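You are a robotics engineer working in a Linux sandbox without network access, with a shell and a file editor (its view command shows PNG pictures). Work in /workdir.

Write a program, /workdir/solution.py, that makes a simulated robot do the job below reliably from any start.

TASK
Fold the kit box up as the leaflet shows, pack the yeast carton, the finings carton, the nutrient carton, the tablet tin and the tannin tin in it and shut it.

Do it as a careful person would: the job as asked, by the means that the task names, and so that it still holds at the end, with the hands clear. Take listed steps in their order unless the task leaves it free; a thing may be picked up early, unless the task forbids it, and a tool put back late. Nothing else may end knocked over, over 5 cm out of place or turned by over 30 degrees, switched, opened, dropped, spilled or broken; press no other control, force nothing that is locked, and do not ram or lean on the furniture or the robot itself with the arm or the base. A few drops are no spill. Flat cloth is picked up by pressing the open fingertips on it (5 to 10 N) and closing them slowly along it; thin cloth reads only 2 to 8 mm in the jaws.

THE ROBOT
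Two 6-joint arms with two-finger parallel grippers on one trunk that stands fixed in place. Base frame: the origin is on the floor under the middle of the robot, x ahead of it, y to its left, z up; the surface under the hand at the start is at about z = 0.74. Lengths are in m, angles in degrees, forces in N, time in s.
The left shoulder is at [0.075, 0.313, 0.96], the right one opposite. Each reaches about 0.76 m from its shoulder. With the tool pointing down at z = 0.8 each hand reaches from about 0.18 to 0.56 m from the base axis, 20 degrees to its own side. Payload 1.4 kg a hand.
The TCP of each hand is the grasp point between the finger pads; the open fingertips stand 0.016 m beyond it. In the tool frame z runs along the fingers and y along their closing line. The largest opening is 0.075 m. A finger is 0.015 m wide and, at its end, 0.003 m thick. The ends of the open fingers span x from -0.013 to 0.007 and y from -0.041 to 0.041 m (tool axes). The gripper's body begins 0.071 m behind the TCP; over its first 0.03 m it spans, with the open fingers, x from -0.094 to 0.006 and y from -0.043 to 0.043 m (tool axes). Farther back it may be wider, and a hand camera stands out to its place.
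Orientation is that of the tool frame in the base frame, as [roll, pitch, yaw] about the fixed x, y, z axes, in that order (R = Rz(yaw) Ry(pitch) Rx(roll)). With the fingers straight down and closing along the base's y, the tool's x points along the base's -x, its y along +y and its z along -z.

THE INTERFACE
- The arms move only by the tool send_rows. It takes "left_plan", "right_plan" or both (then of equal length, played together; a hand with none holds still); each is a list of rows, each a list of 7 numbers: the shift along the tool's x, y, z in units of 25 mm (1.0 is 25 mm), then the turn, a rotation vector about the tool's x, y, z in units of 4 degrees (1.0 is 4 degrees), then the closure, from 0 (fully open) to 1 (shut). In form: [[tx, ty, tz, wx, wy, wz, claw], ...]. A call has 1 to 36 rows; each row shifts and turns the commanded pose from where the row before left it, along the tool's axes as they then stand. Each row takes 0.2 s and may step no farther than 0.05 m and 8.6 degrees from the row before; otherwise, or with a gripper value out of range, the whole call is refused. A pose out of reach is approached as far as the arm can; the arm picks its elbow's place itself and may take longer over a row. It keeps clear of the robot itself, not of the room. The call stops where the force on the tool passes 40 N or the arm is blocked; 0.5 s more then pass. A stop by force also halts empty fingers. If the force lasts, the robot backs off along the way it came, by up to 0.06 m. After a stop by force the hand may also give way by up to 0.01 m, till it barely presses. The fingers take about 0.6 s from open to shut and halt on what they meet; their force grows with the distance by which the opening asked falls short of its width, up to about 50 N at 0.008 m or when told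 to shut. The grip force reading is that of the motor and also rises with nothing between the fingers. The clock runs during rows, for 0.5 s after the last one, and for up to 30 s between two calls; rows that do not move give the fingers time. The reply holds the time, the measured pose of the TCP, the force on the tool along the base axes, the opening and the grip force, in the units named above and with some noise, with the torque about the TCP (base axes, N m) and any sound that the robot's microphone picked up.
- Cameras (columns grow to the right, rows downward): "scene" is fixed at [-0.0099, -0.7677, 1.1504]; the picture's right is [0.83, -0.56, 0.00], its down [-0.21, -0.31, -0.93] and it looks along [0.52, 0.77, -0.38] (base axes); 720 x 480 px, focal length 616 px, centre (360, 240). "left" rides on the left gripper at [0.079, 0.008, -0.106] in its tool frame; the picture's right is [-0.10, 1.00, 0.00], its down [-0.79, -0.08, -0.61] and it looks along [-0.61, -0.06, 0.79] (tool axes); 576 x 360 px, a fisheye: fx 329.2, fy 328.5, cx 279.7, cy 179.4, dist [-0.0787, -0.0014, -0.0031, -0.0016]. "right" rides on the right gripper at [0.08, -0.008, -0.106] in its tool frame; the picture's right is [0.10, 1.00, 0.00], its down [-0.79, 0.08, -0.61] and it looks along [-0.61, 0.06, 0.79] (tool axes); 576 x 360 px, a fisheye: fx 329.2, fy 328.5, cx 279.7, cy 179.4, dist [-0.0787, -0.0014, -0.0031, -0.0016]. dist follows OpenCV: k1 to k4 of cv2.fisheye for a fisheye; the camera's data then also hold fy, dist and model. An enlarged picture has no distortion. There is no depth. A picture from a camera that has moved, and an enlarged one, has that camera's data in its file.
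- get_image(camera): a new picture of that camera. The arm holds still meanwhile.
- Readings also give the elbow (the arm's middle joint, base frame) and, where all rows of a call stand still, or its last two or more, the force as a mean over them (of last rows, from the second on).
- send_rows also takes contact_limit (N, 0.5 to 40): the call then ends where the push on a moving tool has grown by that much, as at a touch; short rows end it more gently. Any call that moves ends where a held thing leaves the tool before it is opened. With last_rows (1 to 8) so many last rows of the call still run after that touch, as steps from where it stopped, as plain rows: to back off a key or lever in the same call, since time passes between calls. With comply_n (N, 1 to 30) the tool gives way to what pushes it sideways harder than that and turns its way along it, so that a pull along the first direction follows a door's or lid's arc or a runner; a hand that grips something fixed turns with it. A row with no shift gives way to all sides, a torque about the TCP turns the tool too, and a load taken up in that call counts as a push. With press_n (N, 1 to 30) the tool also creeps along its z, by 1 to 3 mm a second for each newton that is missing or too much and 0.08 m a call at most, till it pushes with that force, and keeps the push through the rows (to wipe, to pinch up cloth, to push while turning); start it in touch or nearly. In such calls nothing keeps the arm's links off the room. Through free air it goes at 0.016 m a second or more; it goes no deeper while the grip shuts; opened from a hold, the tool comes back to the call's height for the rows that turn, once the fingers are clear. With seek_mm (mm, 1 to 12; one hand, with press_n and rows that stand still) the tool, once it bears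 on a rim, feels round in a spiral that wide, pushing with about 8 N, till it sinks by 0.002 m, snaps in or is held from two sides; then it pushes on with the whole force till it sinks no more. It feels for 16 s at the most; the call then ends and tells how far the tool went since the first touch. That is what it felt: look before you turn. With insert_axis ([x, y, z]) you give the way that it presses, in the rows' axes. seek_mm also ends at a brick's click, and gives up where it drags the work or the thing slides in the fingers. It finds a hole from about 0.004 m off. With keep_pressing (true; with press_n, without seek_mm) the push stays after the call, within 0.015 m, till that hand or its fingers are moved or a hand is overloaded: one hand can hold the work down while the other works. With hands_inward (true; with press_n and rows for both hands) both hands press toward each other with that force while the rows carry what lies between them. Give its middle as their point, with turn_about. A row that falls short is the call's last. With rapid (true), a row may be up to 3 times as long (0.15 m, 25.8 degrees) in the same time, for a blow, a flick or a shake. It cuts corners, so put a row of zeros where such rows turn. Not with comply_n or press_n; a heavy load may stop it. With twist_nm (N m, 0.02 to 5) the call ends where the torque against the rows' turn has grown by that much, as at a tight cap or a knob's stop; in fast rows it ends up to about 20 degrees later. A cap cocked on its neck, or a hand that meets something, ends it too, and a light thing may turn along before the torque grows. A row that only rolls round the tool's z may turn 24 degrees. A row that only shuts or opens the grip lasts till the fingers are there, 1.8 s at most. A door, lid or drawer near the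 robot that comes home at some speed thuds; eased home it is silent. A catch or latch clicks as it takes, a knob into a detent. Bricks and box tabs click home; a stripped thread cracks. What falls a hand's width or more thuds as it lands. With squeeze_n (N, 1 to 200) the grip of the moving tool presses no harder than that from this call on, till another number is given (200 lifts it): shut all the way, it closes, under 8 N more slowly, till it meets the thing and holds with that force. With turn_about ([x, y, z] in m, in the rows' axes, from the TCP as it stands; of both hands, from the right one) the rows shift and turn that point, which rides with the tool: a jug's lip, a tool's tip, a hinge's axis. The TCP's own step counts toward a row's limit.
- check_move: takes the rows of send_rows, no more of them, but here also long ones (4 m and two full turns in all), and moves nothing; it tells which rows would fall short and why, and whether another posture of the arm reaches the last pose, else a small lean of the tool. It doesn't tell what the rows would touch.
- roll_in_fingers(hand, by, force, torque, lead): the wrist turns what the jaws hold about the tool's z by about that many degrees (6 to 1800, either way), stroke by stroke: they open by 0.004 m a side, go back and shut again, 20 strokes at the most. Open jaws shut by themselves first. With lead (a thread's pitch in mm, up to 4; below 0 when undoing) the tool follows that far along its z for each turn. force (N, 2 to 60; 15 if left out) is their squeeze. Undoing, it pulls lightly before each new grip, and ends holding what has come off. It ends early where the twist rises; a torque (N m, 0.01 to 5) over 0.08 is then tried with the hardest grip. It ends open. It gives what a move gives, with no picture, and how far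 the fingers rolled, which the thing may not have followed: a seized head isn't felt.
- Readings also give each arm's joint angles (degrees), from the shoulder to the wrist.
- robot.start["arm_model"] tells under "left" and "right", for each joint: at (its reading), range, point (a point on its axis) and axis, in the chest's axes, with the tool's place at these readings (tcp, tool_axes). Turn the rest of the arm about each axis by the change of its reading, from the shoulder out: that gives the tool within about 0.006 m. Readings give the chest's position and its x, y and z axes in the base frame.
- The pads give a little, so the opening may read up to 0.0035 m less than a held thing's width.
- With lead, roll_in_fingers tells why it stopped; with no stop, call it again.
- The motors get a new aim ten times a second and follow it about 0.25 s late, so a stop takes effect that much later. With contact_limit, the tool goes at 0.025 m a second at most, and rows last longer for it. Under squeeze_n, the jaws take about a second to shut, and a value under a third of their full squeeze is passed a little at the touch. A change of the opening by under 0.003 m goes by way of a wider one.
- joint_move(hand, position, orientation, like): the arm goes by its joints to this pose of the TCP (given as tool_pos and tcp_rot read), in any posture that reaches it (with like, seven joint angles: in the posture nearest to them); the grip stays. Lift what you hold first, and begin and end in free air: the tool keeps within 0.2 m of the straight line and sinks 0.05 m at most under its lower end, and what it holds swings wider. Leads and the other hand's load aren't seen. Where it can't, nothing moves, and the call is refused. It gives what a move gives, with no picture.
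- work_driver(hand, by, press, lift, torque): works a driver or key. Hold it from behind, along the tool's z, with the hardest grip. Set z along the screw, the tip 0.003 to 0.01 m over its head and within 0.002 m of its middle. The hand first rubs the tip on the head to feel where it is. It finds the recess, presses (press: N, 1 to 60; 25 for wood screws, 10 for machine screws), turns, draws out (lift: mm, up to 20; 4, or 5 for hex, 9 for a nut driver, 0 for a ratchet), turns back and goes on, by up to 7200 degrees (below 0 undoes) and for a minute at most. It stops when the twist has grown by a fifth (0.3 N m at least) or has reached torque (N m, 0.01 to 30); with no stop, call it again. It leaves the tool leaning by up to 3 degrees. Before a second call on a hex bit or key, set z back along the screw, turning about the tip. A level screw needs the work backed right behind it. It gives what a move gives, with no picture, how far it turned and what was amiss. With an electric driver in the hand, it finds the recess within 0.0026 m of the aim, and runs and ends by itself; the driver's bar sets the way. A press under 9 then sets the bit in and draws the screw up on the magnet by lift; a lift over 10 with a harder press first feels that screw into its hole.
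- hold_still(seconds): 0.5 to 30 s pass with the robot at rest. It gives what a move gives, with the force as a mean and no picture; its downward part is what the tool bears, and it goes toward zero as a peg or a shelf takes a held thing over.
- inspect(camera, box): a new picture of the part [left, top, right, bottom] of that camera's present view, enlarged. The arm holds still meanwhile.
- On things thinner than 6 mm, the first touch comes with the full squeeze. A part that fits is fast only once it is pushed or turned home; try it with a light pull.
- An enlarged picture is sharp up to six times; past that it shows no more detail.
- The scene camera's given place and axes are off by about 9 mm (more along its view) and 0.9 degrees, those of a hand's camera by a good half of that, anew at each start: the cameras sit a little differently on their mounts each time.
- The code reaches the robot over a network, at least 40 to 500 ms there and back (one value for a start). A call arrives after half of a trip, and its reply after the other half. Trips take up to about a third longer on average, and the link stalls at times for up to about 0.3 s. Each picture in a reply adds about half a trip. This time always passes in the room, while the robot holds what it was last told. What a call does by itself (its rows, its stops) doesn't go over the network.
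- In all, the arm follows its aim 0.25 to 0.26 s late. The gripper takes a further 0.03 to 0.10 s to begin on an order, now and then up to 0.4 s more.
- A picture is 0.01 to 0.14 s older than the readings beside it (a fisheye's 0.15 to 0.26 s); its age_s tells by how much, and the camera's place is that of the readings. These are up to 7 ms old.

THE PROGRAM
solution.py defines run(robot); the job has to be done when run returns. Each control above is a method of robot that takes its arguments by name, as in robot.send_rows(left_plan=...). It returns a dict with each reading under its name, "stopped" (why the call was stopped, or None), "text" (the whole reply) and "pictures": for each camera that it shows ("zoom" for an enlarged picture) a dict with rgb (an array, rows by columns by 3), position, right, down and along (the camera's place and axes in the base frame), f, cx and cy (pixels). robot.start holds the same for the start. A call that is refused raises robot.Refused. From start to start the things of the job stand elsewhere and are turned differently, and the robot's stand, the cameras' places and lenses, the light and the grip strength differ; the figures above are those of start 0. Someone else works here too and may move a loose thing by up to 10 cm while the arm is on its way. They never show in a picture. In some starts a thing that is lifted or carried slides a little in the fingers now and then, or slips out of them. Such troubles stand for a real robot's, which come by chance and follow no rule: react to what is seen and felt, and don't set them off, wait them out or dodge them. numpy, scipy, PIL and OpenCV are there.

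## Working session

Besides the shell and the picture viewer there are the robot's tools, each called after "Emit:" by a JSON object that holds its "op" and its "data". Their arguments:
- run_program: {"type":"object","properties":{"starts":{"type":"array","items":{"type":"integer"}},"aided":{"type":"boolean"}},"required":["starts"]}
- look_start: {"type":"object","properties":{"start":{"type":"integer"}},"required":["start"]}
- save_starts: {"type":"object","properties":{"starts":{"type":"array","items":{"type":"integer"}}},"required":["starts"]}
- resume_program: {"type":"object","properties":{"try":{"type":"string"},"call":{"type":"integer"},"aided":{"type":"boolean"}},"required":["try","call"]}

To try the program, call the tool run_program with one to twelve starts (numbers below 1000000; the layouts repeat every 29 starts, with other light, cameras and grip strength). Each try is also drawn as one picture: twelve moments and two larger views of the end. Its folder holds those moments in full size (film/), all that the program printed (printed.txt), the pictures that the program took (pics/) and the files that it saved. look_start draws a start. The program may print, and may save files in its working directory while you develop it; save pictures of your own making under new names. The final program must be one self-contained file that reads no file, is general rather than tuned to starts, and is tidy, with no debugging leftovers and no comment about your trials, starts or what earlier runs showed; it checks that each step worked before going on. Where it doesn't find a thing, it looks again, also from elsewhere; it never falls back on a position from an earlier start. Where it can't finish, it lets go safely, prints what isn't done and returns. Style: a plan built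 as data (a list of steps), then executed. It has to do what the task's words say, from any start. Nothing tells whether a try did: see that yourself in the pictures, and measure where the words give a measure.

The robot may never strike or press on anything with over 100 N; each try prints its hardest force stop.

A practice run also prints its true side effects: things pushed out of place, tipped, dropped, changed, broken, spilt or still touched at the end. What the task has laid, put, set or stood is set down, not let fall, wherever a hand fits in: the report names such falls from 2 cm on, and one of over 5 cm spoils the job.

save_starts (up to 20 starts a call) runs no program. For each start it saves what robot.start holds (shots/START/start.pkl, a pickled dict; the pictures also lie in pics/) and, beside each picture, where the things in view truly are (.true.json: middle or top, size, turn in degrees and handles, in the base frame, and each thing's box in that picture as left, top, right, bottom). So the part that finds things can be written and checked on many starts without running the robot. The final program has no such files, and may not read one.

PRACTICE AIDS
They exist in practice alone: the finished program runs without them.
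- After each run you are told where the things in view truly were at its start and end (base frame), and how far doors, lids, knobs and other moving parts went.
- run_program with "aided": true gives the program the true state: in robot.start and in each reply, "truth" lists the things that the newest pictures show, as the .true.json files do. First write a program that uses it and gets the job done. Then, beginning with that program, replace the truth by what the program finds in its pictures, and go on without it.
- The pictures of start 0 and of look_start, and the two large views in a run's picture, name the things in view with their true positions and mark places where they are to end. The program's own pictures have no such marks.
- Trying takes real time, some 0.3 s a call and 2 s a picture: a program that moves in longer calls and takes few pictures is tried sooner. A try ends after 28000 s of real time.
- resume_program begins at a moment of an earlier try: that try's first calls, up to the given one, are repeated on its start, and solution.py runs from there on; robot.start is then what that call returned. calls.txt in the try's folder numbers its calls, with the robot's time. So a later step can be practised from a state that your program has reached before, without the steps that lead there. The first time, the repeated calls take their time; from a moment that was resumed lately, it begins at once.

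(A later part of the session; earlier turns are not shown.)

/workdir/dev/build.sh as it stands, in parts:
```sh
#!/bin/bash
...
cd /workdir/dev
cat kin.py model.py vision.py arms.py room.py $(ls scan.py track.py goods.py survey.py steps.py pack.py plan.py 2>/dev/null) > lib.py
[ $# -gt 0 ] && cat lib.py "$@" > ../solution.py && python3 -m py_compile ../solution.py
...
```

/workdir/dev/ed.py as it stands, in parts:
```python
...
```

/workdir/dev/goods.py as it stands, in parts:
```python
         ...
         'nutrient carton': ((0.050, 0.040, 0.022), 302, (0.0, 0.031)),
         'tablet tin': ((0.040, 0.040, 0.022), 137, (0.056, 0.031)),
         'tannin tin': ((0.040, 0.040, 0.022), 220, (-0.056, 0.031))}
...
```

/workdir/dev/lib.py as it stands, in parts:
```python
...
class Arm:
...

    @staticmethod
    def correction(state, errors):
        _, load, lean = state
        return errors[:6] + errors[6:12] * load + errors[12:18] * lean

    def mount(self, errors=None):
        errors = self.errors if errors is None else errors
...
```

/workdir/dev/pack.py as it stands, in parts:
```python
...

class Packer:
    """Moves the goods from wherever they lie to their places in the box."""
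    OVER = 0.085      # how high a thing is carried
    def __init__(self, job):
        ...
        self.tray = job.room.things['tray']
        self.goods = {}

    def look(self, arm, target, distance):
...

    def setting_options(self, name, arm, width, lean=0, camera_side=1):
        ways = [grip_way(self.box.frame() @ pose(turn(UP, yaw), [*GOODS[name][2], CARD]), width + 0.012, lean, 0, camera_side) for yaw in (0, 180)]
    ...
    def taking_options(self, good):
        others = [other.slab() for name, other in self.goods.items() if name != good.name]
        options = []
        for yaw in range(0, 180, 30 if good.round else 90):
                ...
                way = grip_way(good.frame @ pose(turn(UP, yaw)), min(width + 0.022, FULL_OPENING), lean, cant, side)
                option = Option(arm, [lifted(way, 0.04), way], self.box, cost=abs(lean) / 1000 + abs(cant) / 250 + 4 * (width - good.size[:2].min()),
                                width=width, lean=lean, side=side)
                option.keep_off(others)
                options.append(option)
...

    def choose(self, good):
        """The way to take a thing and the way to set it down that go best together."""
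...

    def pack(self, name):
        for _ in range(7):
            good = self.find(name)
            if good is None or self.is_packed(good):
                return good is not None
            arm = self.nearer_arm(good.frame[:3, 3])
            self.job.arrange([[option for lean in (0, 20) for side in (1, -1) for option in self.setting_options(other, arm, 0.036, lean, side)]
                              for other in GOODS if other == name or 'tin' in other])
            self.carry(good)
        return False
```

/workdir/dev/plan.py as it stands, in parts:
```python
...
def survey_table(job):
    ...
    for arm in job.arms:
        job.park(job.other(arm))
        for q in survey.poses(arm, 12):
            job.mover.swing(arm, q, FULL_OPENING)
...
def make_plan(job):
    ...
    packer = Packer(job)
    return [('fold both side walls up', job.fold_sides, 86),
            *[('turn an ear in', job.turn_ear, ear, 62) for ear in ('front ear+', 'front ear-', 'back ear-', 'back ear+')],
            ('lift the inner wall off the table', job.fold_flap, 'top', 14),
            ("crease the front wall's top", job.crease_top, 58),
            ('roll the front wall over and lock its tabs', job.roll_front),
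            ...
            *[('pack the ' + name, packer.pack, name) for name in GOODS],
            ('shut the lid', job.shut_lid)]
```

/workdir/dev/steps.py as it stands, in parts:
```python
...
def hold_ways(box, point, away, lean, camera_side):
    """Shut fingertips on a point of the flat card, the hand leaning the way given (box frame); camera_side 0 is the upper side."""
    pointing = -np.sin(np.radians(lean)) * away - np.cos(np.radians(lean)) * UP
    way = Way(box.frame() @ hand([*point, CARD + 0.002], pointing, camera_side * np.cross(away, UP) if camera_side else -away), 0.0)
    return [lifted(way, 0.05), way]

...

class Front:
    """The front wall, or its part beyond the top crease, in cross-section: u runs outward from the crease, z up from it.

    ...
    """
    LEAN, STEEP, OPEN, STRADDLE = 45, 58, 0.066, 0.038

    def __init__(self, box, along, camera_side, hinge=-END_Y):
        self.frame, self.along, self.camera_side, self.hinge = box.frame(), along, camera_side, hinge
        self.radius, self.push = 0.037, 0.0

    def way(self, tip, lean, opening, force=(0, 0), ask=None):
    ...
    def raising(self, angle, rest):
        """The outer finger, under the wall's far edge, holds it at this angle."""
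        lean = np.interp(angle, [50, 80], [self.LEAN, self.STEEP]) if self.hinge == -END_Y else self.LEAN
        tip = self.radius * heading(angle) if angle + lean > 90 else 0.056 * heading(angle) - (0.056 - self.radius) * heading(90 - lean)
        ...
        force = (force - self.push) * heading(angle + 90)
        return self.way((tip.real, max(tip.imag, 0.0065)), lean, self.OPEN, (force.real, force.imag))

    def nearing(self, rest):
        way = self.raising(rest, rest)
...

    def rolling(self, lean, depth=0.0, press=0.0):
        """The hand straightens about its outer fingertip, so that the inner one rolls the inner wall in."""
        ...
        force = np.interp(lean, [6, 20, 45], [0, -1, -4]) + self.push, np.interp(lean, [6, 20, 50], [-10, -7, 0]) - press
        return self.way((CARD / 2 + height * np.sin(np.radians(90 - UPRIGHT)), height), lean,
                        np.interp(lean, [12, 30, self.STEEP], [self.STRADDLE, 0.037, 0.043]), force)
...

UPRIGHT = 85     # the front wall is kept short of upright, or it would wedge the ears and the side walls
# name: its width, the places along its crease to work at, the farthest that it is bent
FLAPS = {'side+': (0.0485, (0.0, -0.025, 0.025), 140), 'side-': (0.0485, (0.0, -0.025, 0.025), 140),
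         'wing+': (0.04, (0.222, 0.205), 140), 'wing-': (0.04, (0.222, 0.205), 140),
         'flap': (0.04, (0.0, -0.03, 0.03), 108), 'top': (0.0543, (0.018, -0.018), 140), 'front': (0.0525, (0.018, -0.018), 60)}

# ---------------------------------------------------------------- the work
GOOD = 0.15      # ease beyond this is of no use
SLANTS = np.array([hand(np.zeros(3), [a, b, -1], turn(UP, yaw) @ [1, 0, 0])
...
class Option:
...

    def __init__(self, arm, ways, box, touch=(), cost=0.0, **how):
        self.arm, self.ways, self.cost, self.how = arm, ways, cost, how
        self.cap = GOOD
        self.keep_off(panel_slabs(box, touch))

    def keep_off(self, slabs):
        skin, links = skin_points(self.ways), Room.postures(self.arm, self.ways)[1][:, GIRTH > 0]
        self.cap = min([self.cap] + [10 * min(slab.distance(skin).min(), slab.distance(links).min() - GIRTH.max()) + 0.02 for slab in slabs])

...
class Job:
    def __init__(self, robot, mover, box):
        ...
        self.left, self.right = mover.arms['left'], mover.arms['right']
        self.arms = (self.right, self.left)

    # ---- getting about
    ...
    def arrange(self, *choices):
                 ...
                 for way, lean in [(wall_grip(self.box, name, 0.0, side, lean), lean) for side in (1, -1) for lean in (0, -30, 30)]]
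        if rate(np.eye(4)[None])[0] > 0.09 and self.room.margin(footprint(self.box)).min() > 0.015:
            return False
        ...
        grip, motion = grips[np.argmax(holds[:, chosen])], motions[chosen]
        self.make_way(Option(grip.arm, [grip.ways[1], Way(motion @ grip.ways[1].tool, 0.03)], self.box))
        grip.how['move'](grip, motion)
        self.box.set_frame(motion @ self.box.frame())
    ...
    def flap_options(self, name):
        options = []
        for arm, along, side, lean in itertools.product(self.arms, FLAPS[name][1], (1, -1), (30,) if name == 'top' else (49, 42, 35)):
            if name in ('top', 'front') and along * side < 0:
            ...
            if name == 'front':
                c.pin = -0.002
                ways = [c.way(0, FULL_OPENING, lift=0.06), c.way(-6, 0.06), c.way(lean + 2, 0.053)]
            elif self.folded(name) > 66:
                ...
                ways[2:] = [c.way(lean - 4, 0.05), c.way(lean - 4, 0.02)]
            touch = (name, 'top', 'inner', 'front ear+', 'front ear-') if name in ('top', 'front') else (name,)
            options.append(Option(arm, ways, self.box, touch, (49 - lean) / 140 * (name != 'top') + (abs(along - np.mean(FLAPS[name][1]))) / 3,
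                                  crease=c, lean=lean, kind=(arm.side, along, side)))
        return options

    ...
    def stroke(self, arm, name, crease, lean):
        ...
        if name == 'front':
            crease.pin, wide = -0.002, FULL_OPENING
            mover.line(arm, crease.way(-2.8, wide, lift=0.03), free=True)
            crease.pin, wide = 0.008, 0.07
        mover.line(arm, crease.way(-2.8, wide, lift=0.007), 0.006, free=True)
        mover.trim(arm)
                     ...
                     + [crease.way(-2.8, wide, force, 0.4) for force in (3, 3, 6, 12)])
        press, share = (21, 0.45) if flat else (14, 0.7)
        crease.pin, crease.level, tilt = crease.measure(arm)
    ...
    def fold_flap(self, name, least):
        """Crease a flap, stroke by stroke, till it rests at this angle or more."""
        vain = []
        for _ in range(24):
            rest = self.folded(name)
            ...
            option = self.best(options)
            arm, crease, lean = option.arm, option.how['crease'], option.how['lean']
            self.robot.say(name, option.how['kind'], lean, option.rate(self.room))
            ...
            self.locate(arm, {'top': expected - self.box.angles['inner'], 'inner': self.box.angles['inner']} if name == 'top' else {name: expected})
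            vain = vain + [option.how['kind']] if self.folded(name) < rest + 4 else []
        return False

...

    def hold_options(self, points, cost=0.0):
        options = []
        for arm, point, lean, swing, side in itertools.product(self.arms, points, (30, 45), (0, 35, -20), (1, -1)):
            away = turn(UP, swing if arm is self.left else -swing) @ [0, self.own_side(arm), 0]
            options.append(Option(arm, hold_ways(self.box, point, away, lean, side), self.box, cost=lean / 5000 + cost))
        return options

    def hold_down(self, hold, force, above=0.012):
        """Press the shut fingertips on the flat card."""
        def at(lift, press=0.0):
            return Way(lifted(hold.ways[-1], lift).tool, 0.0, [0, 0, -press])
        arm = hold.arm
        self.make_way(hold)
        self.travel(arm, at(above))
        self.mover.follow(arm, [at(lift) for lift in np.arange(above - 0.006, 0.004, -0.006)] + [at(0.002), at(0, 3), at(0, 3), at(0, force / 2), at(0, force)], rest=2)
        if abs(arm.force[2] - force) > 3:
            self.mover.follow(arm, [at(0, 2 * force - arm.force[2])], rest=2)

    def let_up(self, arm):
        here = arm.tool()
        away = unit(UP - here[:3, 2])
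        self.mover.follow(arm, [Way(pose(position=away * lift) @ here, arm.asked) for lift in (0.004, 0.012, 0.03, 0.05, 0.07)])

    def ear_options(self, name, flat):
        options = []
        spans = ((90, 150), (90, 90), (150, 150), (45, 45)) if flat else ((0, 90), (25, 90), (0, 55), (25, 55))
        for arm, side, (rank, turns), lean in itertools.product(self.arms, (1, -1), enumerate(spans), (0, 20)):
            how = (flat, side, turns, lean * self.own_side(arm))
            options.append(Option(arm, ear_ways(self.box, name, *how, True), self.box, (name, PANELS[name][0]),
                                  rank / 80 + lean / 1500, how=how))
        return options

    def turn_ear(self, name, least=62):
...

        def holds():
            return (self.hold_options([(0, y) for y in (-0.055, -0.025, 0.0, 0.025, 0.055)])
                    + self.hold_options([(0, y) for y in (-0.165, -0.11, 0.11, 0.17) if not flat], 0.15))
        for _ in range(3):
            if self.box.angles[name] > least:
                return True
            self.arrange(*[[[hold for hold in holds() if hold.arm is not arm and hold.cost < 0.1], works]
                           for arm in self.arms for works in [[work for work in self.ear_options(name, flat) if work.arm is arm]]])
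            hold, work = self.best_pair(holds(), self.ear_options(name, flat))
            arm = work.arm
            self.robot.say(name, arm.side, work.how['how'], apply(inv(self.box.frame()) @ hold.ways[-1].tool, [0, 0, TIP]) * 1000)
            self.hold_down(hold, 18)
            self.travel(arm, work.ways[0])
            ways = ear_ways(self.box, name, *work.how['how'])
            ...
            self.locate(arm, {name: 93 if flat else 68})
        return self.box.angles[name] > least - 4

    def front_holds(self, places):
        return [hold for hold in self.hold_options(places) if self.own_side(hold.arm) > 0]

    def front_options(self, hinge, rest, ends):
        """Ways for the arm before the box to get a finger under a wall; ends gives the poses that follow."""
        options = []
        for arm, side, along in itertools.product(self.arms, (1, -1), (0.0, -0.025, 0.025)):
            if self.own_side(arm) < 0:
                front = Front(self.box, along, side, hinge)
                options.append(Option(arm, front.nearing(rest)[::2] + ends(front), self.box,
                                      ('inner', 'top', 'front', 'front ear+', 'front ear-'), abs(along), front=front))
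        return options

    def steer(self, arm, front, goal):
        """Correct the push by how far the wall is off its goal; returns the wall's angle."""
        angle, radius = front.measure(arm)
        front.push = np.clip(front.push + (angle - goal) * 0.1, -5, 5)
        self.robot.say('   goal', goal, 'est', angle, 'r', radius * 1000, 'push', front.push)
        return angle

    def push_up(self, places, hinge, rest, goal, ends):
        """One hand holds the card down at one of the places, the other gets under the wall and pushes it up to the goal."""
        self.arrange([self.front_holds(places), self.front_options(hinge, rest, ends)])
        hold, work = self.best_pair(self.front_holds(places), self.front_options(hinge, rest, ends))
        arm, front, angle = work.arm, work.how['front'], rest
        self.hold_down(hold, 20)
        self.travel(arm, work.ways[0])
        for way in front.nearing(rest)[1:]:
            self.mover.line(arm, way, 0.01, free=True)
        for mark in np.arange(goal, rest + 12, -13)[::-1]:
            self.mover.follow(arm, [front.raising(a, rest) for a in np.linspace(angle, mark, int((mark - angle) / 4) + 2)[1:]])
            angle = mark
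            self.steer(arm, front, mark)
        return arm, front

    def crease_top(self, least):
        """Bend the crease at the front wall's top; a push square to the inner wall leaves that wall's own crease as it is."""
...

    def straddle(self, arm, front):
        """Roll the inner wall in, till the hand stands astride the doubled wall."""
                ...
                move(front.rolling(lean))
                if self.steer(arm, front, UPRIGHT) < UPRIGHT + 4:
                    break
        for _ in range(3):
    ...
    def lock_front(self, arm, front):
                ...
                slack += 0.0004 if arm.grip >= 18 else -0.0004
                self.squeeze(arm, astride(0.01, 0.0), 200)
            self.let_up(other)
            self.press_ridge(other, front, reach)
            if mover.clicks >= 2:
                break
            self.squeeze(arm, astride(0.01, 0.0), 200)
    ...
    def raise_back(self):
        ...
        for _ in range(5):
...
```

```bash
cd /workdir/dev; cp steps.py steps_v11.py; cp pack.py pack_v11.py; cat > e1.py <<'EOF'
from ed import Ed
e=Ed('steps.py')
e.rep('''    pointing = -np.sin(np.radians(lean)) * away - np.cos(np.radians(lean)) * UP
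    way = Way(box.frame() @ hand([*point, CARD + 0.002], pointing, camera_side * np.cross(away, UP) if camera_side else -away), 0.0)
''','''    pointing, aside = -np.sin(np.radians(lean)) * away - np.cos(np.radians(lean)) * UP, camera_side * np.cross(away, UP)
    way = Way(box.frame() @ hand([*point, CARD + 0.002] + 0.012 * aside, pointing, aside if camera_side else -away), 0.0)
''')
e.rep('''class Front:
''','''def inner_grip(box, along, camera_side, front, opening=0.0, pull=0.0):
    """The way to hold the standing inner wall, and to pull along it, with the front wall at this angle."""
    panel = box.panel('inner', front=front, top=box.angles['top'] - (front - box.angles['front']) / 5)
    return Way(panel @ hand([along, INNER_END + 0.024, CARD / 2], [0, 1, 0], [camera_side, 0, 0]), opening, -pull * panel[:3, 1])


class Front:
''')
e.rep("LEAN, STEEP, OPEN, STRADDLE = 45, 58, 0.066, 0.038","LEAN, STEEP, STRADDLE = 45, 58, 0.038")
e.rep("        self.radius, self.push = 0.037, 0.0\n","        self.radius, self.push, self.opening = 0.037, 0.0, 0.066 if hinge == -END_Y else 0.03\n")
e.rep("[self.LEAN, self.STEEP]) if self.hinge == -END_Y else self.LEAN","[self.LEAN, self.STEEP])")
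e.rep("lean, self.OPEN, (force.real, force.imag))\n\n    def nearing(self, rest)","lean, self.opening, (force.real, force.imag))\n\n    def nearing(self, rest)")
e.rep('''    def rolling(self, lean''','''    @staticmethod
    def upright(lean):
        """The wall is kept short of upright, or the ears' corners would prop the inner wall."""
        return np.interp(lean, [6, 48], [76, 82])

    def rolling(self, lean''')
e.rep("np.sin(np.radians(90 - UPRIGHT))","np.cos(np.radians(self.upright(lean)))")
e.rep("UPRIGHT = 85     # the front wall is kept short of upright, or it would wedge the ears and the side walls\n","")
e.rep("'top': (0.0543, (0.018, -0.018), 140)","'top': (0.0543, (0.018, -0.018, 0.036, -0.036), 140)")
e.rep('''GOOD = 0.15 ''','''# how a hand may hold the card down: lean, swing, camera side
HOLDS = [(lean, swing, side) for lean, swings, sides in ((20, (0, 30, -20), (1, -1, 0)), (26, (0, 15, -15), (0,)), (32, (0, 30, -20), (1, -1)), (45, (0,), (1, -1)))
         for swing in swings for side in sides]
GOOD = 0.15 ''')
e.rep('''    def __init__(self, arm, ways, box, touch=(), cost=0.0, **how):
        self.arm, self.ways, self.cost, self.how = arm, ways, cost, how
        self.cap = GOOD
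        self.keep_off(panel_slabs(box, touch))

    def keep_off(self, slabs):
''','''    def __init__(self, arm, ways, box, touch=(), cost=0.0, margin=0.0, **how):
        self.arm, self.ways, self.cost, self.how = arm, ways, cost, how
        self.cap = GOOD
        self.keep_off(panel_slabs(box, touch), margin)

    def keep_off(self, slabs, margin=0.0):
''')
e.rep("slab.distance(links).min() - GIRTH.max()) + 0.02 for slab in slabs])","slab.distance(links).min() - GIRTH.max()) - 10 * margin + 0.02\n                                     for slab in slabs])")
e.rep("        self.arms = (self.right, self.left)\n","        self.arms, self.tried = (self.right, self.left), Counter()\n")
e.rep('''        if rate(np.eye(4)[None])[0] > 0.09 and self.room.margin(footprint(self.box)).min() > 0.015:''','''        if rate(np.eye(4)[None])[0] > 0.07 and self.room.margin(footprint(self.box)).min() > 0.008:''')
e.rep('''        self.make_way(Option(grip.arm, [grip.ways[1], Way(motion @ grip.ways[1].tool, 0.03)], self.box))
''','''        self.park(self.other(grip.arm))
''')
e.rep("(30,) if name == 'top' else (49, 42, 35)","(42, 36, 30) if name == 'top' else (49, 42, 35)")
e.rep('''            touch = (name, 'top', 'inner', 'front ear+', 'front ear-') if name in ('top', 'front') else (name,)
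            options.append(Option(arm, ways, self.box, touch, (49 - lean) / 140 * (name != 'top') + (abs(along - np.mean(FLAPS[name][1]))) / 3,
                                  crease=c, lean=lean, kind=(arm.side, along, side)))
''','''            touch = {'top': ('top', 'inner'), 'front': ('front', 'top', 'inner', 'front ear+', 'front ear-')}.get(name, (name,))
            kind = (name, arm.side, along, side)
            cost = (42 - lean) / 300 if name == 'top' else (49 - lean) / 140 + abs(along - np.mean(FLAPS[name][1])) / 3
            options.append(Option(arm, ways, self.box, touch, cost + 0.012 * self.tried[kind], crease=c, lean=lean, kind=kind))
''')
e.rep('''                c.pin = -0.002
''','''                c.pin = -0.014
''')
e.rep("ways = [c.way(0, FULL_OPENING, lift=0.06), c.way(-6, 0.06), c.way(lean + 2, 0.053)]","ways = [c.way(0, FULL_OPENING, lift=0.06), c.way(-6, 0.06), c.way(lean + 2, 0.053)]")
e.rep('''            crease.pin, wide = -0.002, FULL_OPENING
            mover.line(arm, crease.way(-2.8, wide, lift=0.03), free=True)
            crease.pin, wide = 0.008, 0.07
''','''            crease.pin, wide = -0.014, FULL_OPENING
            mover.line(arm, crease.way(-2.8, wide, lift=0.014), free=True)
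            crease.pin = 0.011
''')
e.rep("press, share = (21, 0.45) if flat else (14, 0.7)","press, share = (21, 0.8 if name == 'front' else 0.45) if flat else (14, 0.7)")
e.cut("        vain = []\n        for _ in range(24)","            arm, crease, lean = option.arm",'''        for _ in range(16):
            rest = self.folded(name)
            if rest > least:
                return True
            self.arrange([self.flap_options(name)])
            option = self.best(self.flap_options(name))
''')
e.rep('''            vain = vain + [option.how['kind']] if self.folded(name) < rest + 4 else []
''','''            if self.folded(name) < rest + 3:
                self.tried[option.how['kind']] += 1
                least -= rest > least - 6
''')
e.cut("    def hold_options(self","    def let_up(self",'''    def hold_options(self, points, cost=0.0):
        options = []
        for arm, point, (lean, swing, side) in itertools.product(self.arms, points, HOLDS):
            away, kind = turn(UP, swing if arm is self.left else -swing) @ [0, self.own_side(arm), 0], (arm.side, lean, swing, side)
            options.append(Option(arm, hold_ways(self.box, point, away, lean, side), self.box, (), lean / 5000 + cost + 0.04 * self.tried[kind],
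                                  0.007, kind=kind))
        return options

    def hold_down(self, hold, force, above=0.012):
        """Press the shut fingertips on the flat card; tells whether they got there."""
        def at(lift, press=0.0):
            return Way(lifted(hold.ways[-1], lift).tool, 0.0, [0, 0, -press])
        arm = hold.arm
        self.robot.say('hold', hold.how, hold.cap, apply(inv(self.box.frame()) @ hold.ways[-1].tool, [0, 0, TIP]) * 1000)
        self.make_way(hold)
        self.travel(arm, at(above))
        stopped = self.mover.follow(arm, [at(lift) for lift in np.arange(above - 0.006, 0.004, -0.006)]
                                    + [at(0.002), at(0, 3), at(0, 3), at(0, force / 2), at(0, force)], rest=2)
        if not stopped and abs(arm.force[2] - force) > 3:
            self.mover.follow(arm, [at(0, 2 * force - arm.force[2])], rest=2)
        miss = apply(arm.tool(), [0, 0, TIP]) - apply(hold.ways[-1].tool, [0, 0, TIP])
        if stopped or miss[2] > 0.009 or np.linalg.norm(miss) > 0.022:
            self.robot.say('hold failed', miss * 1000)
            self.tried[hold.how.get('kind')] += 1
            self.let_up(arm)
            self.locate(arm)
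            return False
        return True

''')
e.rep('''            options.append(Option(arm, ear_ways(self.box, name, *how, True), self.box, (name, PANELS[name][0]),
                                  rank / 80 + lean / 1500, how=how))
''','''            options.append(Option(arm, ear_ways(self.box, name, *how, True), self.box, (name, PANELS[name][0])[:1 + flat],
                                  rank / 80 + lean / 700 + 0.03 * self.tried[name, arm.side, how], how=how))
''')
e.rep('''        for _ in range(3):
            if self.box.angles[name] > least:
                return True
            self.arrange(*[[[hold for hold in holds() if hold.arm is not arm and hold.cost < 0.1], works]
''','''        for attempt in range(5):
            if self.box.angles[name] > least - 2 * attempt:
                return True
            self.arrange(*[[[hold for hold in holds() if hold.arm is not arm and hold.cost < 0.1 and hold.cap > 0.03], works]
''')
e.rep('''work.how['how'], apply(inv(self.box.frame()) @ hold.ways[-1].tool, [0, 0, TIP]) * 1000)
            self.hold_down(hold, 18)
''','''work.how['how'], work.cap)
            if not self.hold_down(hold, 18):
                continue
            self.tried[name, arm.side, work.how['how']] += 1
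''')
e.rep("        return self.box.angles[name] > least - 4\n","        return self.box.angles[name] > least - 10\n")
e.cut("    def front_holds(self","    def steer(self",'''    def front_holds(self, places):
        holds = [hold for hold in self.hold_options(places) if self.own_side(hold.arm) > 0]
        return [hold for hold in holds if hold.cap > max(hold.cap for hold in holds) - 0.1]

    def front_options(self, hinge, rest, ends):
        """Ways for the arm before the box to get a finger under a wall; ends gives the poses that follow."""
        options = []
        for arm, side, along in itertools.product(self.arms, (1, -1), (0.0, -0.025, 0.025) if hinge == -END_Y else (-0.045, -0.03, 0.03, 0.045)):
            if self.own_side(arm) < 0:
                front = Front(self.box, along, side, hinge)
                options.append(Option(arm, front.nearing(rest)[::2] + ends(front), self.box,
                                      ('inner', 'top', 'front', 'front ear+', 'front ear-'), abs(along) * (hinge == -END_Y), front=front))
        return options

    def pulling_options(self):
        return [Option(arm, [inner_grip(self.box, along, side, front, 0.03) for front in (0, 52)], self.box, ('inner', 'top', 'front'),
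                       abs(along), how=(along, side))
                for arm, side, along in itertools.product(self.arms, (1, -1), (0.0, -0.025, 0.025)) if self.own_side(arm) < 0]

    def pull_front(self):
        """Lift the front wall off the table by the inner wall that stands on it."""
        mover, work, rest = self.mover, self.best(self.pulling_options()), self.box.angles['front']
        arm, backed = work.arm, pose(position=(0, 0, -0.04))
        self.robot.say('pull', work.how, work.rate(self.room))

        def grip(*how):
            return inner_grip(self.box, *work.how['how'], *how)
        self.travel(arm, Way(grip(rest).tool @ backed, 0.036))
        mover.line(arm, grip(rest, 0.036), 0.01, free=True)
        self.squeeze(arm, grip(rest), 45)
        mover.follow(arm, [grip(front, 0.0, np.interp(front, [rest, 20], [2, 5.5])) for front in np.linspace(rest + 3, 54, 13)], rest=2)
        mover.follow(arm, [grip(front, 0.0, (front - 30) / 6) for front in np.linspace(50, 30, 6)] + [grip(30, 0.036)], rest=4)
        mover.line(arm, Way(grip(30).tool @ backed, 0.036), free=True)
        self.locate(arm, {'front': 28, 'top': self.box.angles['top'], 'inner': self.box.angles['inner']})

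''')
e.cut("    def push_up(self","    def straddle(self",'''    def hold_for(self, places, works, *needs):
        """Hold the card down at one of the places, for one of the works; returns that work, or None."""
        self.arrange([self.front_holds(places), works(), *needs])
        hold, work = self.best_pair(self.front_holds(places), works())
        return work if self.hold_down(hold, 20) else None

    def push_up(self, work, rest, goal):
        """Get a finger under the wall and push it up to the goal."""
        arm, front, angle = work.arm, work.how['front'], rest
        front.frame = self.box.frame()
        self.robot.say('push up', front.along, front.camera_side)
        self.travel(arm, front.nearing(rest)[0])
        for way in front.nearing(rest)[1:]:
            self.mover.line(arm, way, 0.01, free=True)
        for mark in np.arange(goal, rest + 12, -13)[::-1]:
            self.mover.follow(arm, [front.raising(a, rest) for a in np.linspace(angle, mark, int((mark - angle) / 4) + 2)[1:]])
            angle = mark
            self.steer(arm, front, mark)
        return arm, front

    def crease_top(self, least):
        """Bend the crease at the front wall's top; a push square to the inner wall leaves that wall's own crease as it is."""
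        for attempt in range(4):
            if self.folded('top') > least - 2 * attempt or not self.fold_flap('top', 13):
                break
            rest, goal = self.folded('top'), 118 + 3 * attempt
            work = self.hold_for([(x, -0.106) for x in (0.0, 0.01, -0.01)],
                                 lambda: self.front_options(TOP_Y, rest, lambda front: [front.raising(80, rest), front.raising(goal, rest)]))
            if not work:
                continue
            arm, front = self.push_up(work, rest, goal)
            for _ in range(2):
                if self.steer(arm, front, goal) < goal - 5:
                    self.mover.follow(arm, [front.raising(goal, rest)] * 2)
            front.push = 0.0
            self.mover.follow(arm, [front.raising(angle, 70) for angle in np.linspace(goal, 58, 10)] + front.nearing(55)[1::-1])
            self.let_up(self.other(arm))
            self.park(self.other(arm))
            self.locate(arm, {'top': 64 - self.box.angles['inner'], 'inner': self.box.angles['inner']})
        return self.folded('top') > least - 8

    def roll_front(self):
        """Raise the front wall, roll its inner wall in and lock the tabs."""
        angles = self.box.angles

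        def works():
            return self.front_options(-END_Y, max(angles['front'], 25), lambda front: [front.rolling(front.STEEP), front.rolling(30), front.rolling(2, 0.015)])
        for attempt in range(7):
            if angles['front'] > 80 or attempt > 1 and not self.fold_flap('front', 15):
                break
            work = self.hold_for([(0, y) for y in (-0.015, 0.005, 0.025)], works, *[self.pulling_options()] * (angles['front'] < 15))
            if not work:
                continue
            if angles['front'] < 15:
                self.pull_front()
            if angles['front'] < 15:
                self.let_up(self.other(work.arm))
                continue
            arm, front = self.push_up(work, angles['front'], 80)
            locked = self.straddle(arm, front) and self.lock_front(arm, front)
            height = front.height(arm)
            self.mover.follow(arm, [front.astride(0.012, opening, height) for opening in [arm.opening + 0.004] * 3 + [0.034] * 3])
            self.let_up(self.other(arm))
            self.mover.line(arm, front.astride(0.012, 0.034, 0.09), free=True)
            self.park(self.other(arm))
            self.locate(arm, {'front': 90, 'top': 85, 'inner': 95, 'front ear+': 90, 'front ear-': 90, 'side+': 89, 'side-': 89}
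                        if locked else {'front': 48, 'top': 55, 'inner': 50})
        return angles['front'] > 80

''')
e.rep("if self.steer(arm, front, UPRIGHT) < UPRIGHT + 4:","if self.steer(arm, front, front.upright(lean)) < front.upright(lean) + 5:")
e.rep("                self.steer(arm, front, UPRIGHT)\n","                self.steer(arm, front, front.upright(5))\n")
e.rep('''                self.squeeze(arm, astride(0.01, 0.0), 200)
            self.let_up(other)
''','''                self.squeeze(arm, astride(0.01, 0.0), 200)
            if mover.clicks >= 2:
                break
            self.let_up(other)
''')
e.rep('''                hold = self.best(self.floor_holds())
                self.hold_down(hold, 20)
''','''                hold = self.best(self.floor_holds())
                if not self.hold_down(hold, 20):
                    hold = None
                    continue
''')
e.rep("        for _ in range(5):\n            if angles['back'] > 32:","        for _ in range(7):\n            if angles['back'] > 32:")
e.rep("        self.hold_down(hold, 16)\n","        if not self.hold_down(hold, 16):\n            return None\n")
e.save()

e=Ed('pack.py')
e.rep('''class Packer:
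''','''class Transfer:
    """A way to take a thing, which stays where it is when the box is moved, and the ways to set it down in the box."""

    def __init__(self, taking, ease, settings, box):
        self.taking, self.ease, self.settings, self.slabs = taking, ease, settings, panel_slabs(box)

    def rate(self, room, motions=np.eye(4)[None]):
        points, back = room.postures(self.taking.arm, self.taking.ways)[1], np.linalg.inv(motions)
        points = np.einsum('mij,wpj->mwpi', back[:, :3, :3], points) + back[:, None, None, :3, 3]
        clear = np.min([(slab.distance(points) - GIRTH).min((1, 2)) for slab in self.slabs], 0)
        setting = np.max([setting.rate(room, motions) for setting in self.settings], 0)
        return np.minimum(self.ease, np.minimum(10 * (clear - 0.012), setting) - self.taking.cost)


class Later:
    """Stands for work that may wait for another move of the box."""

    @staticmethod
    def rate(_, motions):
        return np.full(len(motions), 0.04)


class Packer:
''')
e.rep("        self.goods = {}\n","        self.goods, self.packed = {}, set()\n")
e.rep("if name != good.name]\n        options","if name != good.name and name not in self.packed]\n        options")
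e.rep('''                option = Option(arm, [lifted(way, 0.04), way], self.box, cost=abs(lean) / 1000 + abs(cant) / 250 + 4 * (width - good.size[:2].min()),
                                width=width, lean=lean, side=side)
''','''                cost = abs(lean) / 1000 + abs(cant) / 250 + 4 * (width - good.size[:2].min()) + 0.015 * self.job.tried[good.name, arm.side, lean, side]
                option = Option(arm, [lifted(way, 0.06), way], self.box, PANELS, cost, width=width, lean=lean, side=side)
''')
e.cut("    def choose(self","        job.park(job.other(arm))\n        job.travel",'''    def transfers(self, good, most=14):
        """The best ways to take a thing, at most two for each way that the hand then holds it."""
        self.room.things.pop('tray')
        rated = sorted(((option.rate(self.room)[0], option) for option in self.taking_options(good)), key=lambda pair: -pair[0])
        self.room.things['tray'] = self.tray
        transfers, counts = [], Counter()
        for ease, taking in rated:
            hold = taking.arm, taking.how['width'], taking.how['lean'], taking.how['side']
            counts[hold] += 1
            if counts[hold] <= 2 and len(transfers) < most:
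                transfers.append(Transfer(taking, ease, self.setting_options(good.name, *hold), self.box))
        return transfers

    def carry(self, good):
        """Take a thing, if it still lies where it was seen, and set it down in the box."""
        job, mover = self.job, self.mover
        transfer = job.best(self.transfers(good, 40))
        taking, setting = transfer.taking, job.best(transfer.settings)
        arm, width, way = taking.arm, taking.how['width'], taking.ways[1]
        job.robot.say(good.name, arm.side, transfer.rate(self.room), taking.how, good.misfit * 1000)
        job.tried[good.name, arm.side, taking.how['lean'], taking.how['side']] += 1
''')
e.cut("    def pack(self",None,'''    def pack(self, name):
        for attempt in range(8):
            good = self.find(name)
            if good is None or self.is_packed(good):
                self.packed.add(name)
                return good is not None
            self.packed.discard(name)
            if attempt:
                self.job.locate(self.nearer_arm(self.box.frame()[:3, 3]))
            if self.job.best(self.transfers(good, 40)).rate(self.room)[0] < 0.03:
                self.job.arrange([self.transfers(good, 24)] + [self.transfers(other, 8) + [Later] for other in self.goods.values()
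                                                               if other is not good and other.name not in self.packed])
            self.carry(good)
        return False

    def check(self):
        """Look into the box once more, and fetch what is not there."""
        spot = self.box.frame()[:3, 3]
        self.job.park(self.job.other(self.nearer_arm(spot)))
        seen = self.look(self.nearer_arm(spot), spot, 0.27)
        return all(name in seen and self.is_packed(seen[name]) or self.pack(name) for name in GOODS)
''')
e.rep("def setting_options(self, name, arm, width, lean=0, camera_side=1)","def setting_options(self, name, arm, width, lean, camera_side)")
e.save()
e=Ed('plan.py')
e.rep("job.fold_sides, 86","job.fold_sides, 66").rep("'top', 14","'top', 13").rep("job.crease_top, 58","job.crease_top, 56")
e.rep("            ('shut the lid'","            ('see that all is in the box', packer.check),\n            ('shut the lid'")
e.save()
e=Ed('goods.py'); e.rep("0.022), 137,","0.022), 129,"); e.save()
e=Ed('kin.py'); print(e.s[:900])
EOF
python3 e1.py
```

```text
import itertools
import re

import cv2
import numpy as np
from scipy.ndimage import distance_transform_edt, gaussian_filter1d, minimum_filter1d
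from scipy.optimize import least_squares
from scipy.spatial import cKDTree
from scipy.spatial.transform import Rotation


# ---------------------------------------------------------------- geometry
UP = np.array([0.0, 0.0, 1.0])


def unit(v):
    v = np.asarray(v, float)
    return v / np.linalg.norm(v)


def skew(v):
    return np.array([[0, -v[2], v[1]], [v[2], 0, -v[0]], [-v[1], v[0], 0]])


def rot(vec):
    """Rotation matrix of a rotation vector (radians)."""
    angle = float(np.sqrt(vec[0] ** 2 + vec[1] ** 2 + vec[2] ** 2))
    if angle < 1e-12:
        return np.eye(3)
    k = skew(np.asarray(vec) / angle)
    return np.eye(3) + np.sin(angle) * k + (1 - np.cos(angle)) * (k @ k)


def rotvec(matrix):
    return Rotation.from_matrix(matri
```

```bash
cd /workdir/dev; cat > e2.py <<'EOF'
from ed import Ed
e=Ed('kin.py'); e.rep("import re\n","import re\nfrom collections import Counter\n"); e.save()
e=Ed('steps.py')
e.rep('''                                  0.007, kind=kind))
        return options
''','''                                  0.007, kind=kind))
        best = {arm: max(option.cap - option.cost for option in options if option.arm is arm) for arm in self.arms}
        return [option for option in options if option.cap - option.cost > best[option.arm] - 0.1]
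''')
e.rep(" and hold.cost < 0.1 and hold.cap > 0.03]","]")
e.rep('''        holds = [hold for hold in self.hold_options(places) if self.own_side(hold.arm) > 0]
        return [hold for hold in holds if hold.cap > max(hold.cap for hold in holds) - 0.1]
''','''        return [hold for hold in self.hold_options(places) if self.own_side(hold.arm) > 0]
''')
e.cut("        def holds():\n            return (self.hold_options","            arm = work.arm\n            self.robot.say(name, arm.side",'''        def holds():
            return self.hold_options([(0, y) for y in (-0.055, -0.025, 0.0, 0.025, 0.055)])
        for attempt in range(5):
            if self.box.angles[name] > least - 2 * attempt:
                return True
            inner, works = holds(), self.ear_options(name, flat)
            self.arrange(*[[[hold for hold in inner if hold.arm is not arm], [work for work in works if work.arm is arm]] for arm in self.arms])
            outer = [] if flat else self.hold_options([(0, y) for y in (-0.165, -0.11, 0.11, 0.17)], 0.15)
            hold, work = self.best_pair(holds() + outer, self.ear_options(name, flat))
''')
e.save()
EOF
python3 e2.py; (cat exp30.py; echo "JOB,FROM,UNTIL=Aided,0,14") > /tmp/e.py; ./ck.sh runs/073_start9 s5; sed -i 's/Aided,0,14/Aided,6,8/' /tmp/e.py; ./build.sh dbg.py state.py /tmp/e.py; grep -n "STEP" ../runs/073_start9/trace.txt | head -12; n=$(python3 -c "import pickle;print(pickle.load(open('../runs/073_start9/ck_s5.pkl','rb'))['n'])"); time python3 mock.py runs/073_start9 $n; grep '^#' /tmp/mock/trace.txt | grep -v goal | cut -c1-150 | head -40
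```

```text
resume at call 497
62:# STEP 0 fold both side walls up 86
305:# STEP 1 turn an ear in front ear+ 62
356:# STEP 2 turn an ear in front ear- 62
390:# STEP 3 turn an ear in back ear- 62
409:# STEP 4 turn an ear in back ear+ 62
429:# STEP 5 lift the inner wall off the table top 14
549:# STEP 6 crease the front walls top 58
582:# STEP 7 roll the front wall over and lock its tabs
6:537 7:827
real 23 cpu 24 clock 1185.5
mock calls 283
# STEP 6 crease the front walls top 56
# pair 0.09 0.09 0.15
# hold {kind: (right, 45, 0, 1)} 0.10 [   2. -106.    5.]
# hold failed [-13.09 -49.43 -85.58]
# pair 0.04 0.15 0.15
# hold {kind: (right, 20, 0, 0)} 0.15 [  10. -106.    5.]
# hold failed [-48.72 -52.12 -65.87]
# pair 0.04 0.14 0.15
# hold {kind: (right, 26, 0, 0)} 0.15 [  10. -106.    5.]
# hold failed [-46.46 -47.93 -68.82]
# pair 0.03 0.05 0.15
# hold {kind: (right, 45, 0, 1)} 0.10 [   2. -106.    5.]
# hold failed [-11.25 -43.94 -79.55]
# {box: (399, -262, 742, -179.0, 0), front ear+: 69.9, top: 0.6, side+: 77.1, inner: 15.7, back ear+: 61.4, front ear-: 70.0, side-: 74.8, back ear-: 
# STEP 7 roll the front wall over and lock its tabs
# arrange [-0.23] [0.11] [-40.  60.   0.] 10.00
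# pair -0.24 0.15 -0.23
# hold {kind: (right, 20, 0, 1)} 0.15 [ 12. -15.   5.]
# hold failed [ -9.42 -26.78 -55.65]
# arrange [-0.23] [0.11] [-40.  60.   0.] 10.00
# pair -0.24 0.15 -0.23
# hold {kind: (right, 20, -20, 1)} 0.15 [ 11.28 -10.9    5.  ]
# hold failed [ 10.66 -18.76 -57.93]
# front (front, right, 0.018, 1) 49 [0.14]
# front (front, right, 0.018, 1) 49 [0.13]
# front (front, right, 0.018, 1) 49 [0.12]
# front (front, right, 0.018, 1) 49 [0.11]
# front (front, right, 0.018, 1) 49 [0.1]
# front (front, right, 0.018, 1) 49 [0.08]
# front (front, right, 0.018, 1) 49 [0.07]
# arrange [0.06] [0.06] [0. 0. 0.] 0.00
# front (front, right, 0.018, 1) 49 [0.06]
# arrange [0.05] [0.05] [0. 0. 0.] 0.00
# front (front, right, 0.018, 1) 49 [0.05]
# arrange [0.04] [0.04] [0. 0. 0.] 0.00
# front (front, right, 0.018, 1) 49 [0.04]
# arrange [0.02] [0.02] [0. 0. 0.] 0.00
# front (front, right, 0.018, 1) 49 [0.02]
# arrange [0.01] [0.01] [0. 0. 0.] 0.00
# front (front, right, 0.018, 1) 49 [0.01]
real	0m23.984s
user	0m23.560s
sys	0m0.553s
```

```bash
cd /workdir/dev; cat > e3.py <<'EOF'
from ed import Ed
e=Ed('steps.py')
e.rep('''    def front_holds(self, places):
        return [hold for hold in self.hold_options(places) if self.own_side(hold.arm) > 0]

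''','')
e.rep("def hold_options(self, points, cost=0.0):","def hold_options(self, points, cost=0.0, holds=HOLDS):")
e.rep("itertools.product(self.arms, points, HOLDS)","itertools.product(self.arms, points, holds)")
e.cut("    def hold_for(self","        return work if self.hold_down",'''    def hold_for(self, places, holds, works, *needs):
        """The arm behind the box holds the card down at one of the places, for one of the works; returns that work, or None."""
        def options():
            return [hold for hold in self.hold_options(places, holds=holds) if self.own_side(hold.arm) > 0]
        self.arrange([options(), works(), *needs])
        hold, work = self.best_pair(options(), works())
''')
e.rep("for x in (0.0, 0.01, -0.01)],\n","for x in (0.0, 0.01, -0.01)], [hold for hold in HOLDS if not hold[2]],\n")
e.rep("(-0.015, 0.005, 0.025)], works,","(-0.015, 0.005, 0.025)], HOLDS, works,")
e.save()
EOF
python3 e3.py; ./build.sh; cat ../runs/073_*/trace.txt | grep hold_down | grep -o 'm([-0-9,]*) z([-0-9,]*) F([-0-9,]*)' | python3 -c "
import sys,re,numpy as np
A=np.array([[int(v) for v in re.findall(r'-?\d+',l)] for l in sys.stdin]); A=A[A[:,7]>10]
print(len(A)); print(np.percentile(A[:,2],[0,5,50,90,95,99,100])); print(np.percentile(np.linalg.norm(A[:,:3],axis=1),[50,90,95,99,100])); print(A[A[:,2]>6])"
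```

```text
92
[-6.   -5.   -1.    3.9  15.45 27.18 29.  ]
[ 5.14758597 17.5982231  19.81928611 30.39363571 33.19638535]
[[  4 -10  16  26 -37  -2   2  13]
 [  3 -11  15  26 -38   2  -4  14]
 [  3  -9  16  25 -37   0  -4  13]
 [ -3 -13  27  -1 -49  -1   4  15]
 [ -6 -15  29  -1 -49  -2  -1  15]
 [  4 -10  18  24 -38  -2   7  18]]
```

```bash
cd /workdir/dev; cat > ds.py <<'EOF'
"""locate dataset"""
import pickle,glob,os,numpy as np,cv2
def runs(pats=('072','073')):
    return [d for p in pats for d in sorted(glob.glob(f'/workdir/runs/{p}*')) if os.path.exists(d+'/locates.pkl')]
def load(pats=('072','073')):
    out=[]
    for d in runs(pats):
        files=[f for f in glob.glob(d+'/pics/*.png') if not os.path.basename(f).startswith('000')]
        files.sort(key=lambda f:(int(os.path.basename(f).split('_')[0]),f))
        L=pickle.load(open(d+'/locates.pkl','rb'))
        items=pickle.load(open(d+'/log.pkl','rb')); total=sum(len(it[2]['pictures']) for it in items[1:]); off=len(files)-total
        for k,r in enumerate(L):
            for v in r['views']:
                v['file']=files[v['pic']-1+off]; assert v['side'] in v['file'],(v['file'],v['side'])
            r['id']=f"{d.split('/')[-1].replace('_start','s')}#{k}"; out.append(r)
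    return out
def picture(v):
    p=dict(v['lens']); p['rgb']=cv2.imread(v['file'])[...,::-1].copy(); return p
if __name__=='__main__':
    D=load(); print(len(D))
    import collections; print(collections.Counter(r['caller'] for r in D))
    for c in sorted({r['caller'] for r in D}):
        E=np.array([[*((r['true'][0]-r['before'][0])[:2]*1000),(np.degrees(r['true'][0][2]-r['before'][0][2])+180)%360-180] for r in D if r['caller']==c])
        print(c,len(E),'shift',np.percentile(np.hypot(E[:,0],E[:,1]),[50,90,100]).round(1),'yaw',np.percentile(np.abs(E[:,2]),[50,90,100]).round(1),'tilt',max(r['true'][2] for r in D if r['caller']==c))
    H=D[0]['true'][1].keys()
    for h in H:
        ex=[r['true'][1][h]-r['expected'][h] for r in D if h in r['expected']]; un=[r['true'][1][h]-r['before'][1][h] for r in D if h not in r['expected']]
        print(h,'exp',len(ex),np.percentile(ex,[0,10,50,90,100]).round() if ex else '','other',np.percentile(un,[0,1,5,95,99,100]).round())
EOF
python3 ds.py
```

```text
418
Counter({'fold_flap': 222, 'arrange': 105, 'turn_ear': 54, 'crease_top': 17, 'tip_blank': 7, 'roll_front': 4, 'raise_back': 4, 'lower_lid': 2, 'shut_lid': 2, 'lock_front': 1})
arrange 105 shift [  4.4  20.8 105.4] yaw [ 0.   8.8 30. ] tilt 0
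crease_top 17 shift [15.3 43.3 54.3] yaw [ 3.  10.6 15. ] tilt 0
fold_flap 222 shift [ 6.  21.  56.1] yaw [0. 1. 5.] tilt 0
lock_front 1 shift [2.2 2.2 2.2] yaw [1. 1. 1.] tilt 0
lower_lid 2 shift [0. 0. 0.] yaw [0. 0. 0.] tilt 0
raise_back 4 shift [0.  1.  1.4] yaw [0.  0.7 1. ] tilt 0
roll_front 4 shift [ 3.2 13.2 17. ] yaw [1. 1. 1.] tilt 0
shut_lid 2 shift [33.4 43.4 45.9] yaw [1.  1.8 2. ] tilt 0
tip_blank 7 shift [ 6.1 13.4 18.4] yaw [0. 2. 2.] tilt 1
turn_ear 54 shift [ 1.  22.6 95.5] yaw [ 0.   7.7 30. ] tilt 0
front exp 41 [-73. -15. -15.  -0.   5.] other [-5. -1. -0.  0.  1.  1.]
top exp 69 [-74. -48. -14. -11.  -1.] other [-31.  -0.  -0.   0.   1.   9.]
inner exp 69 [-28.  -1.   0.   5.  49.] other [-9. -1. -0.  0.  1.  1.]
back exp 8 [-4. -4. -3. -0.  1.] other [-4. -1. -0.  0.  0.  2.]
lid exp 8 [-9. -7. -1. 12. 35.] other [-2. -0. -0.  0.  0.  4.]
flap exp 9 [-8. -6.  2.  6.  7.] other [-1. -0.  0.  0.  0. 10.]
side+ exp 60 [-62. -15.  -4.   5.  37.] other [-35. -23.  -3.   1.   4.  10.]
front ear+ exp 22 [-72. -67.  -9.   7.  21.] other [-29.  -5.  -1.   0.   1.   1.]
back ear+ exp 14 [-39. -34.  -3.   2.   6.] other [-6. -3. -0.  0.  1.  3.]
wing+ exp 10 [-15. -15.  -1.   6.   8.] other [-2. -0. -0.  0.  0.  4.]
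side- exp 70 [-20. -15.  -5.   5.  33.] other [-14.  -8.  -2.   0.   3.  13.]
front ear- exp 15 [-50. -39.  -0.   4.   6.] other [-15. -12.  -1.   0.   7.  15.]
back ear- exp 11 [-7. -1.  5. 12. 14.] other [-5. -3. -0.  0.  1.  1.]
wing- exp 9 [-13. -13.   3.   6.   6.] other [-2. -0.  0.  0.  0.  1.]
```

```bash
cd /workdir/dev; cat > v1.py <<'EOF'
import sys,ds,numpy as np,cv2
from data import *
D=ds.load(); rs=np.random.default_rng(int(sys.argv[1]))
pick=[]
for c in sys.argv[2:]:
    c=[r for r in D if r['caller']==c]; pick.append(c[rs.integers(len(c))])
ims=[]
for r in pick:
    b=Box(*r['true'][0],r['table']); b.angles=r['true'][1]
    for v in r['views']:
        p=ds.picture(v); im=p['rgb'].copy(); cv2.putText(im,r['id'],(5,350),0,.5,(255,255,0)); ims.append(im)
sheet(ims,2)
EOF
python3 v1.py 1 fold_flap turn_ear crease_top raise_back
```

```text
(no output)
```

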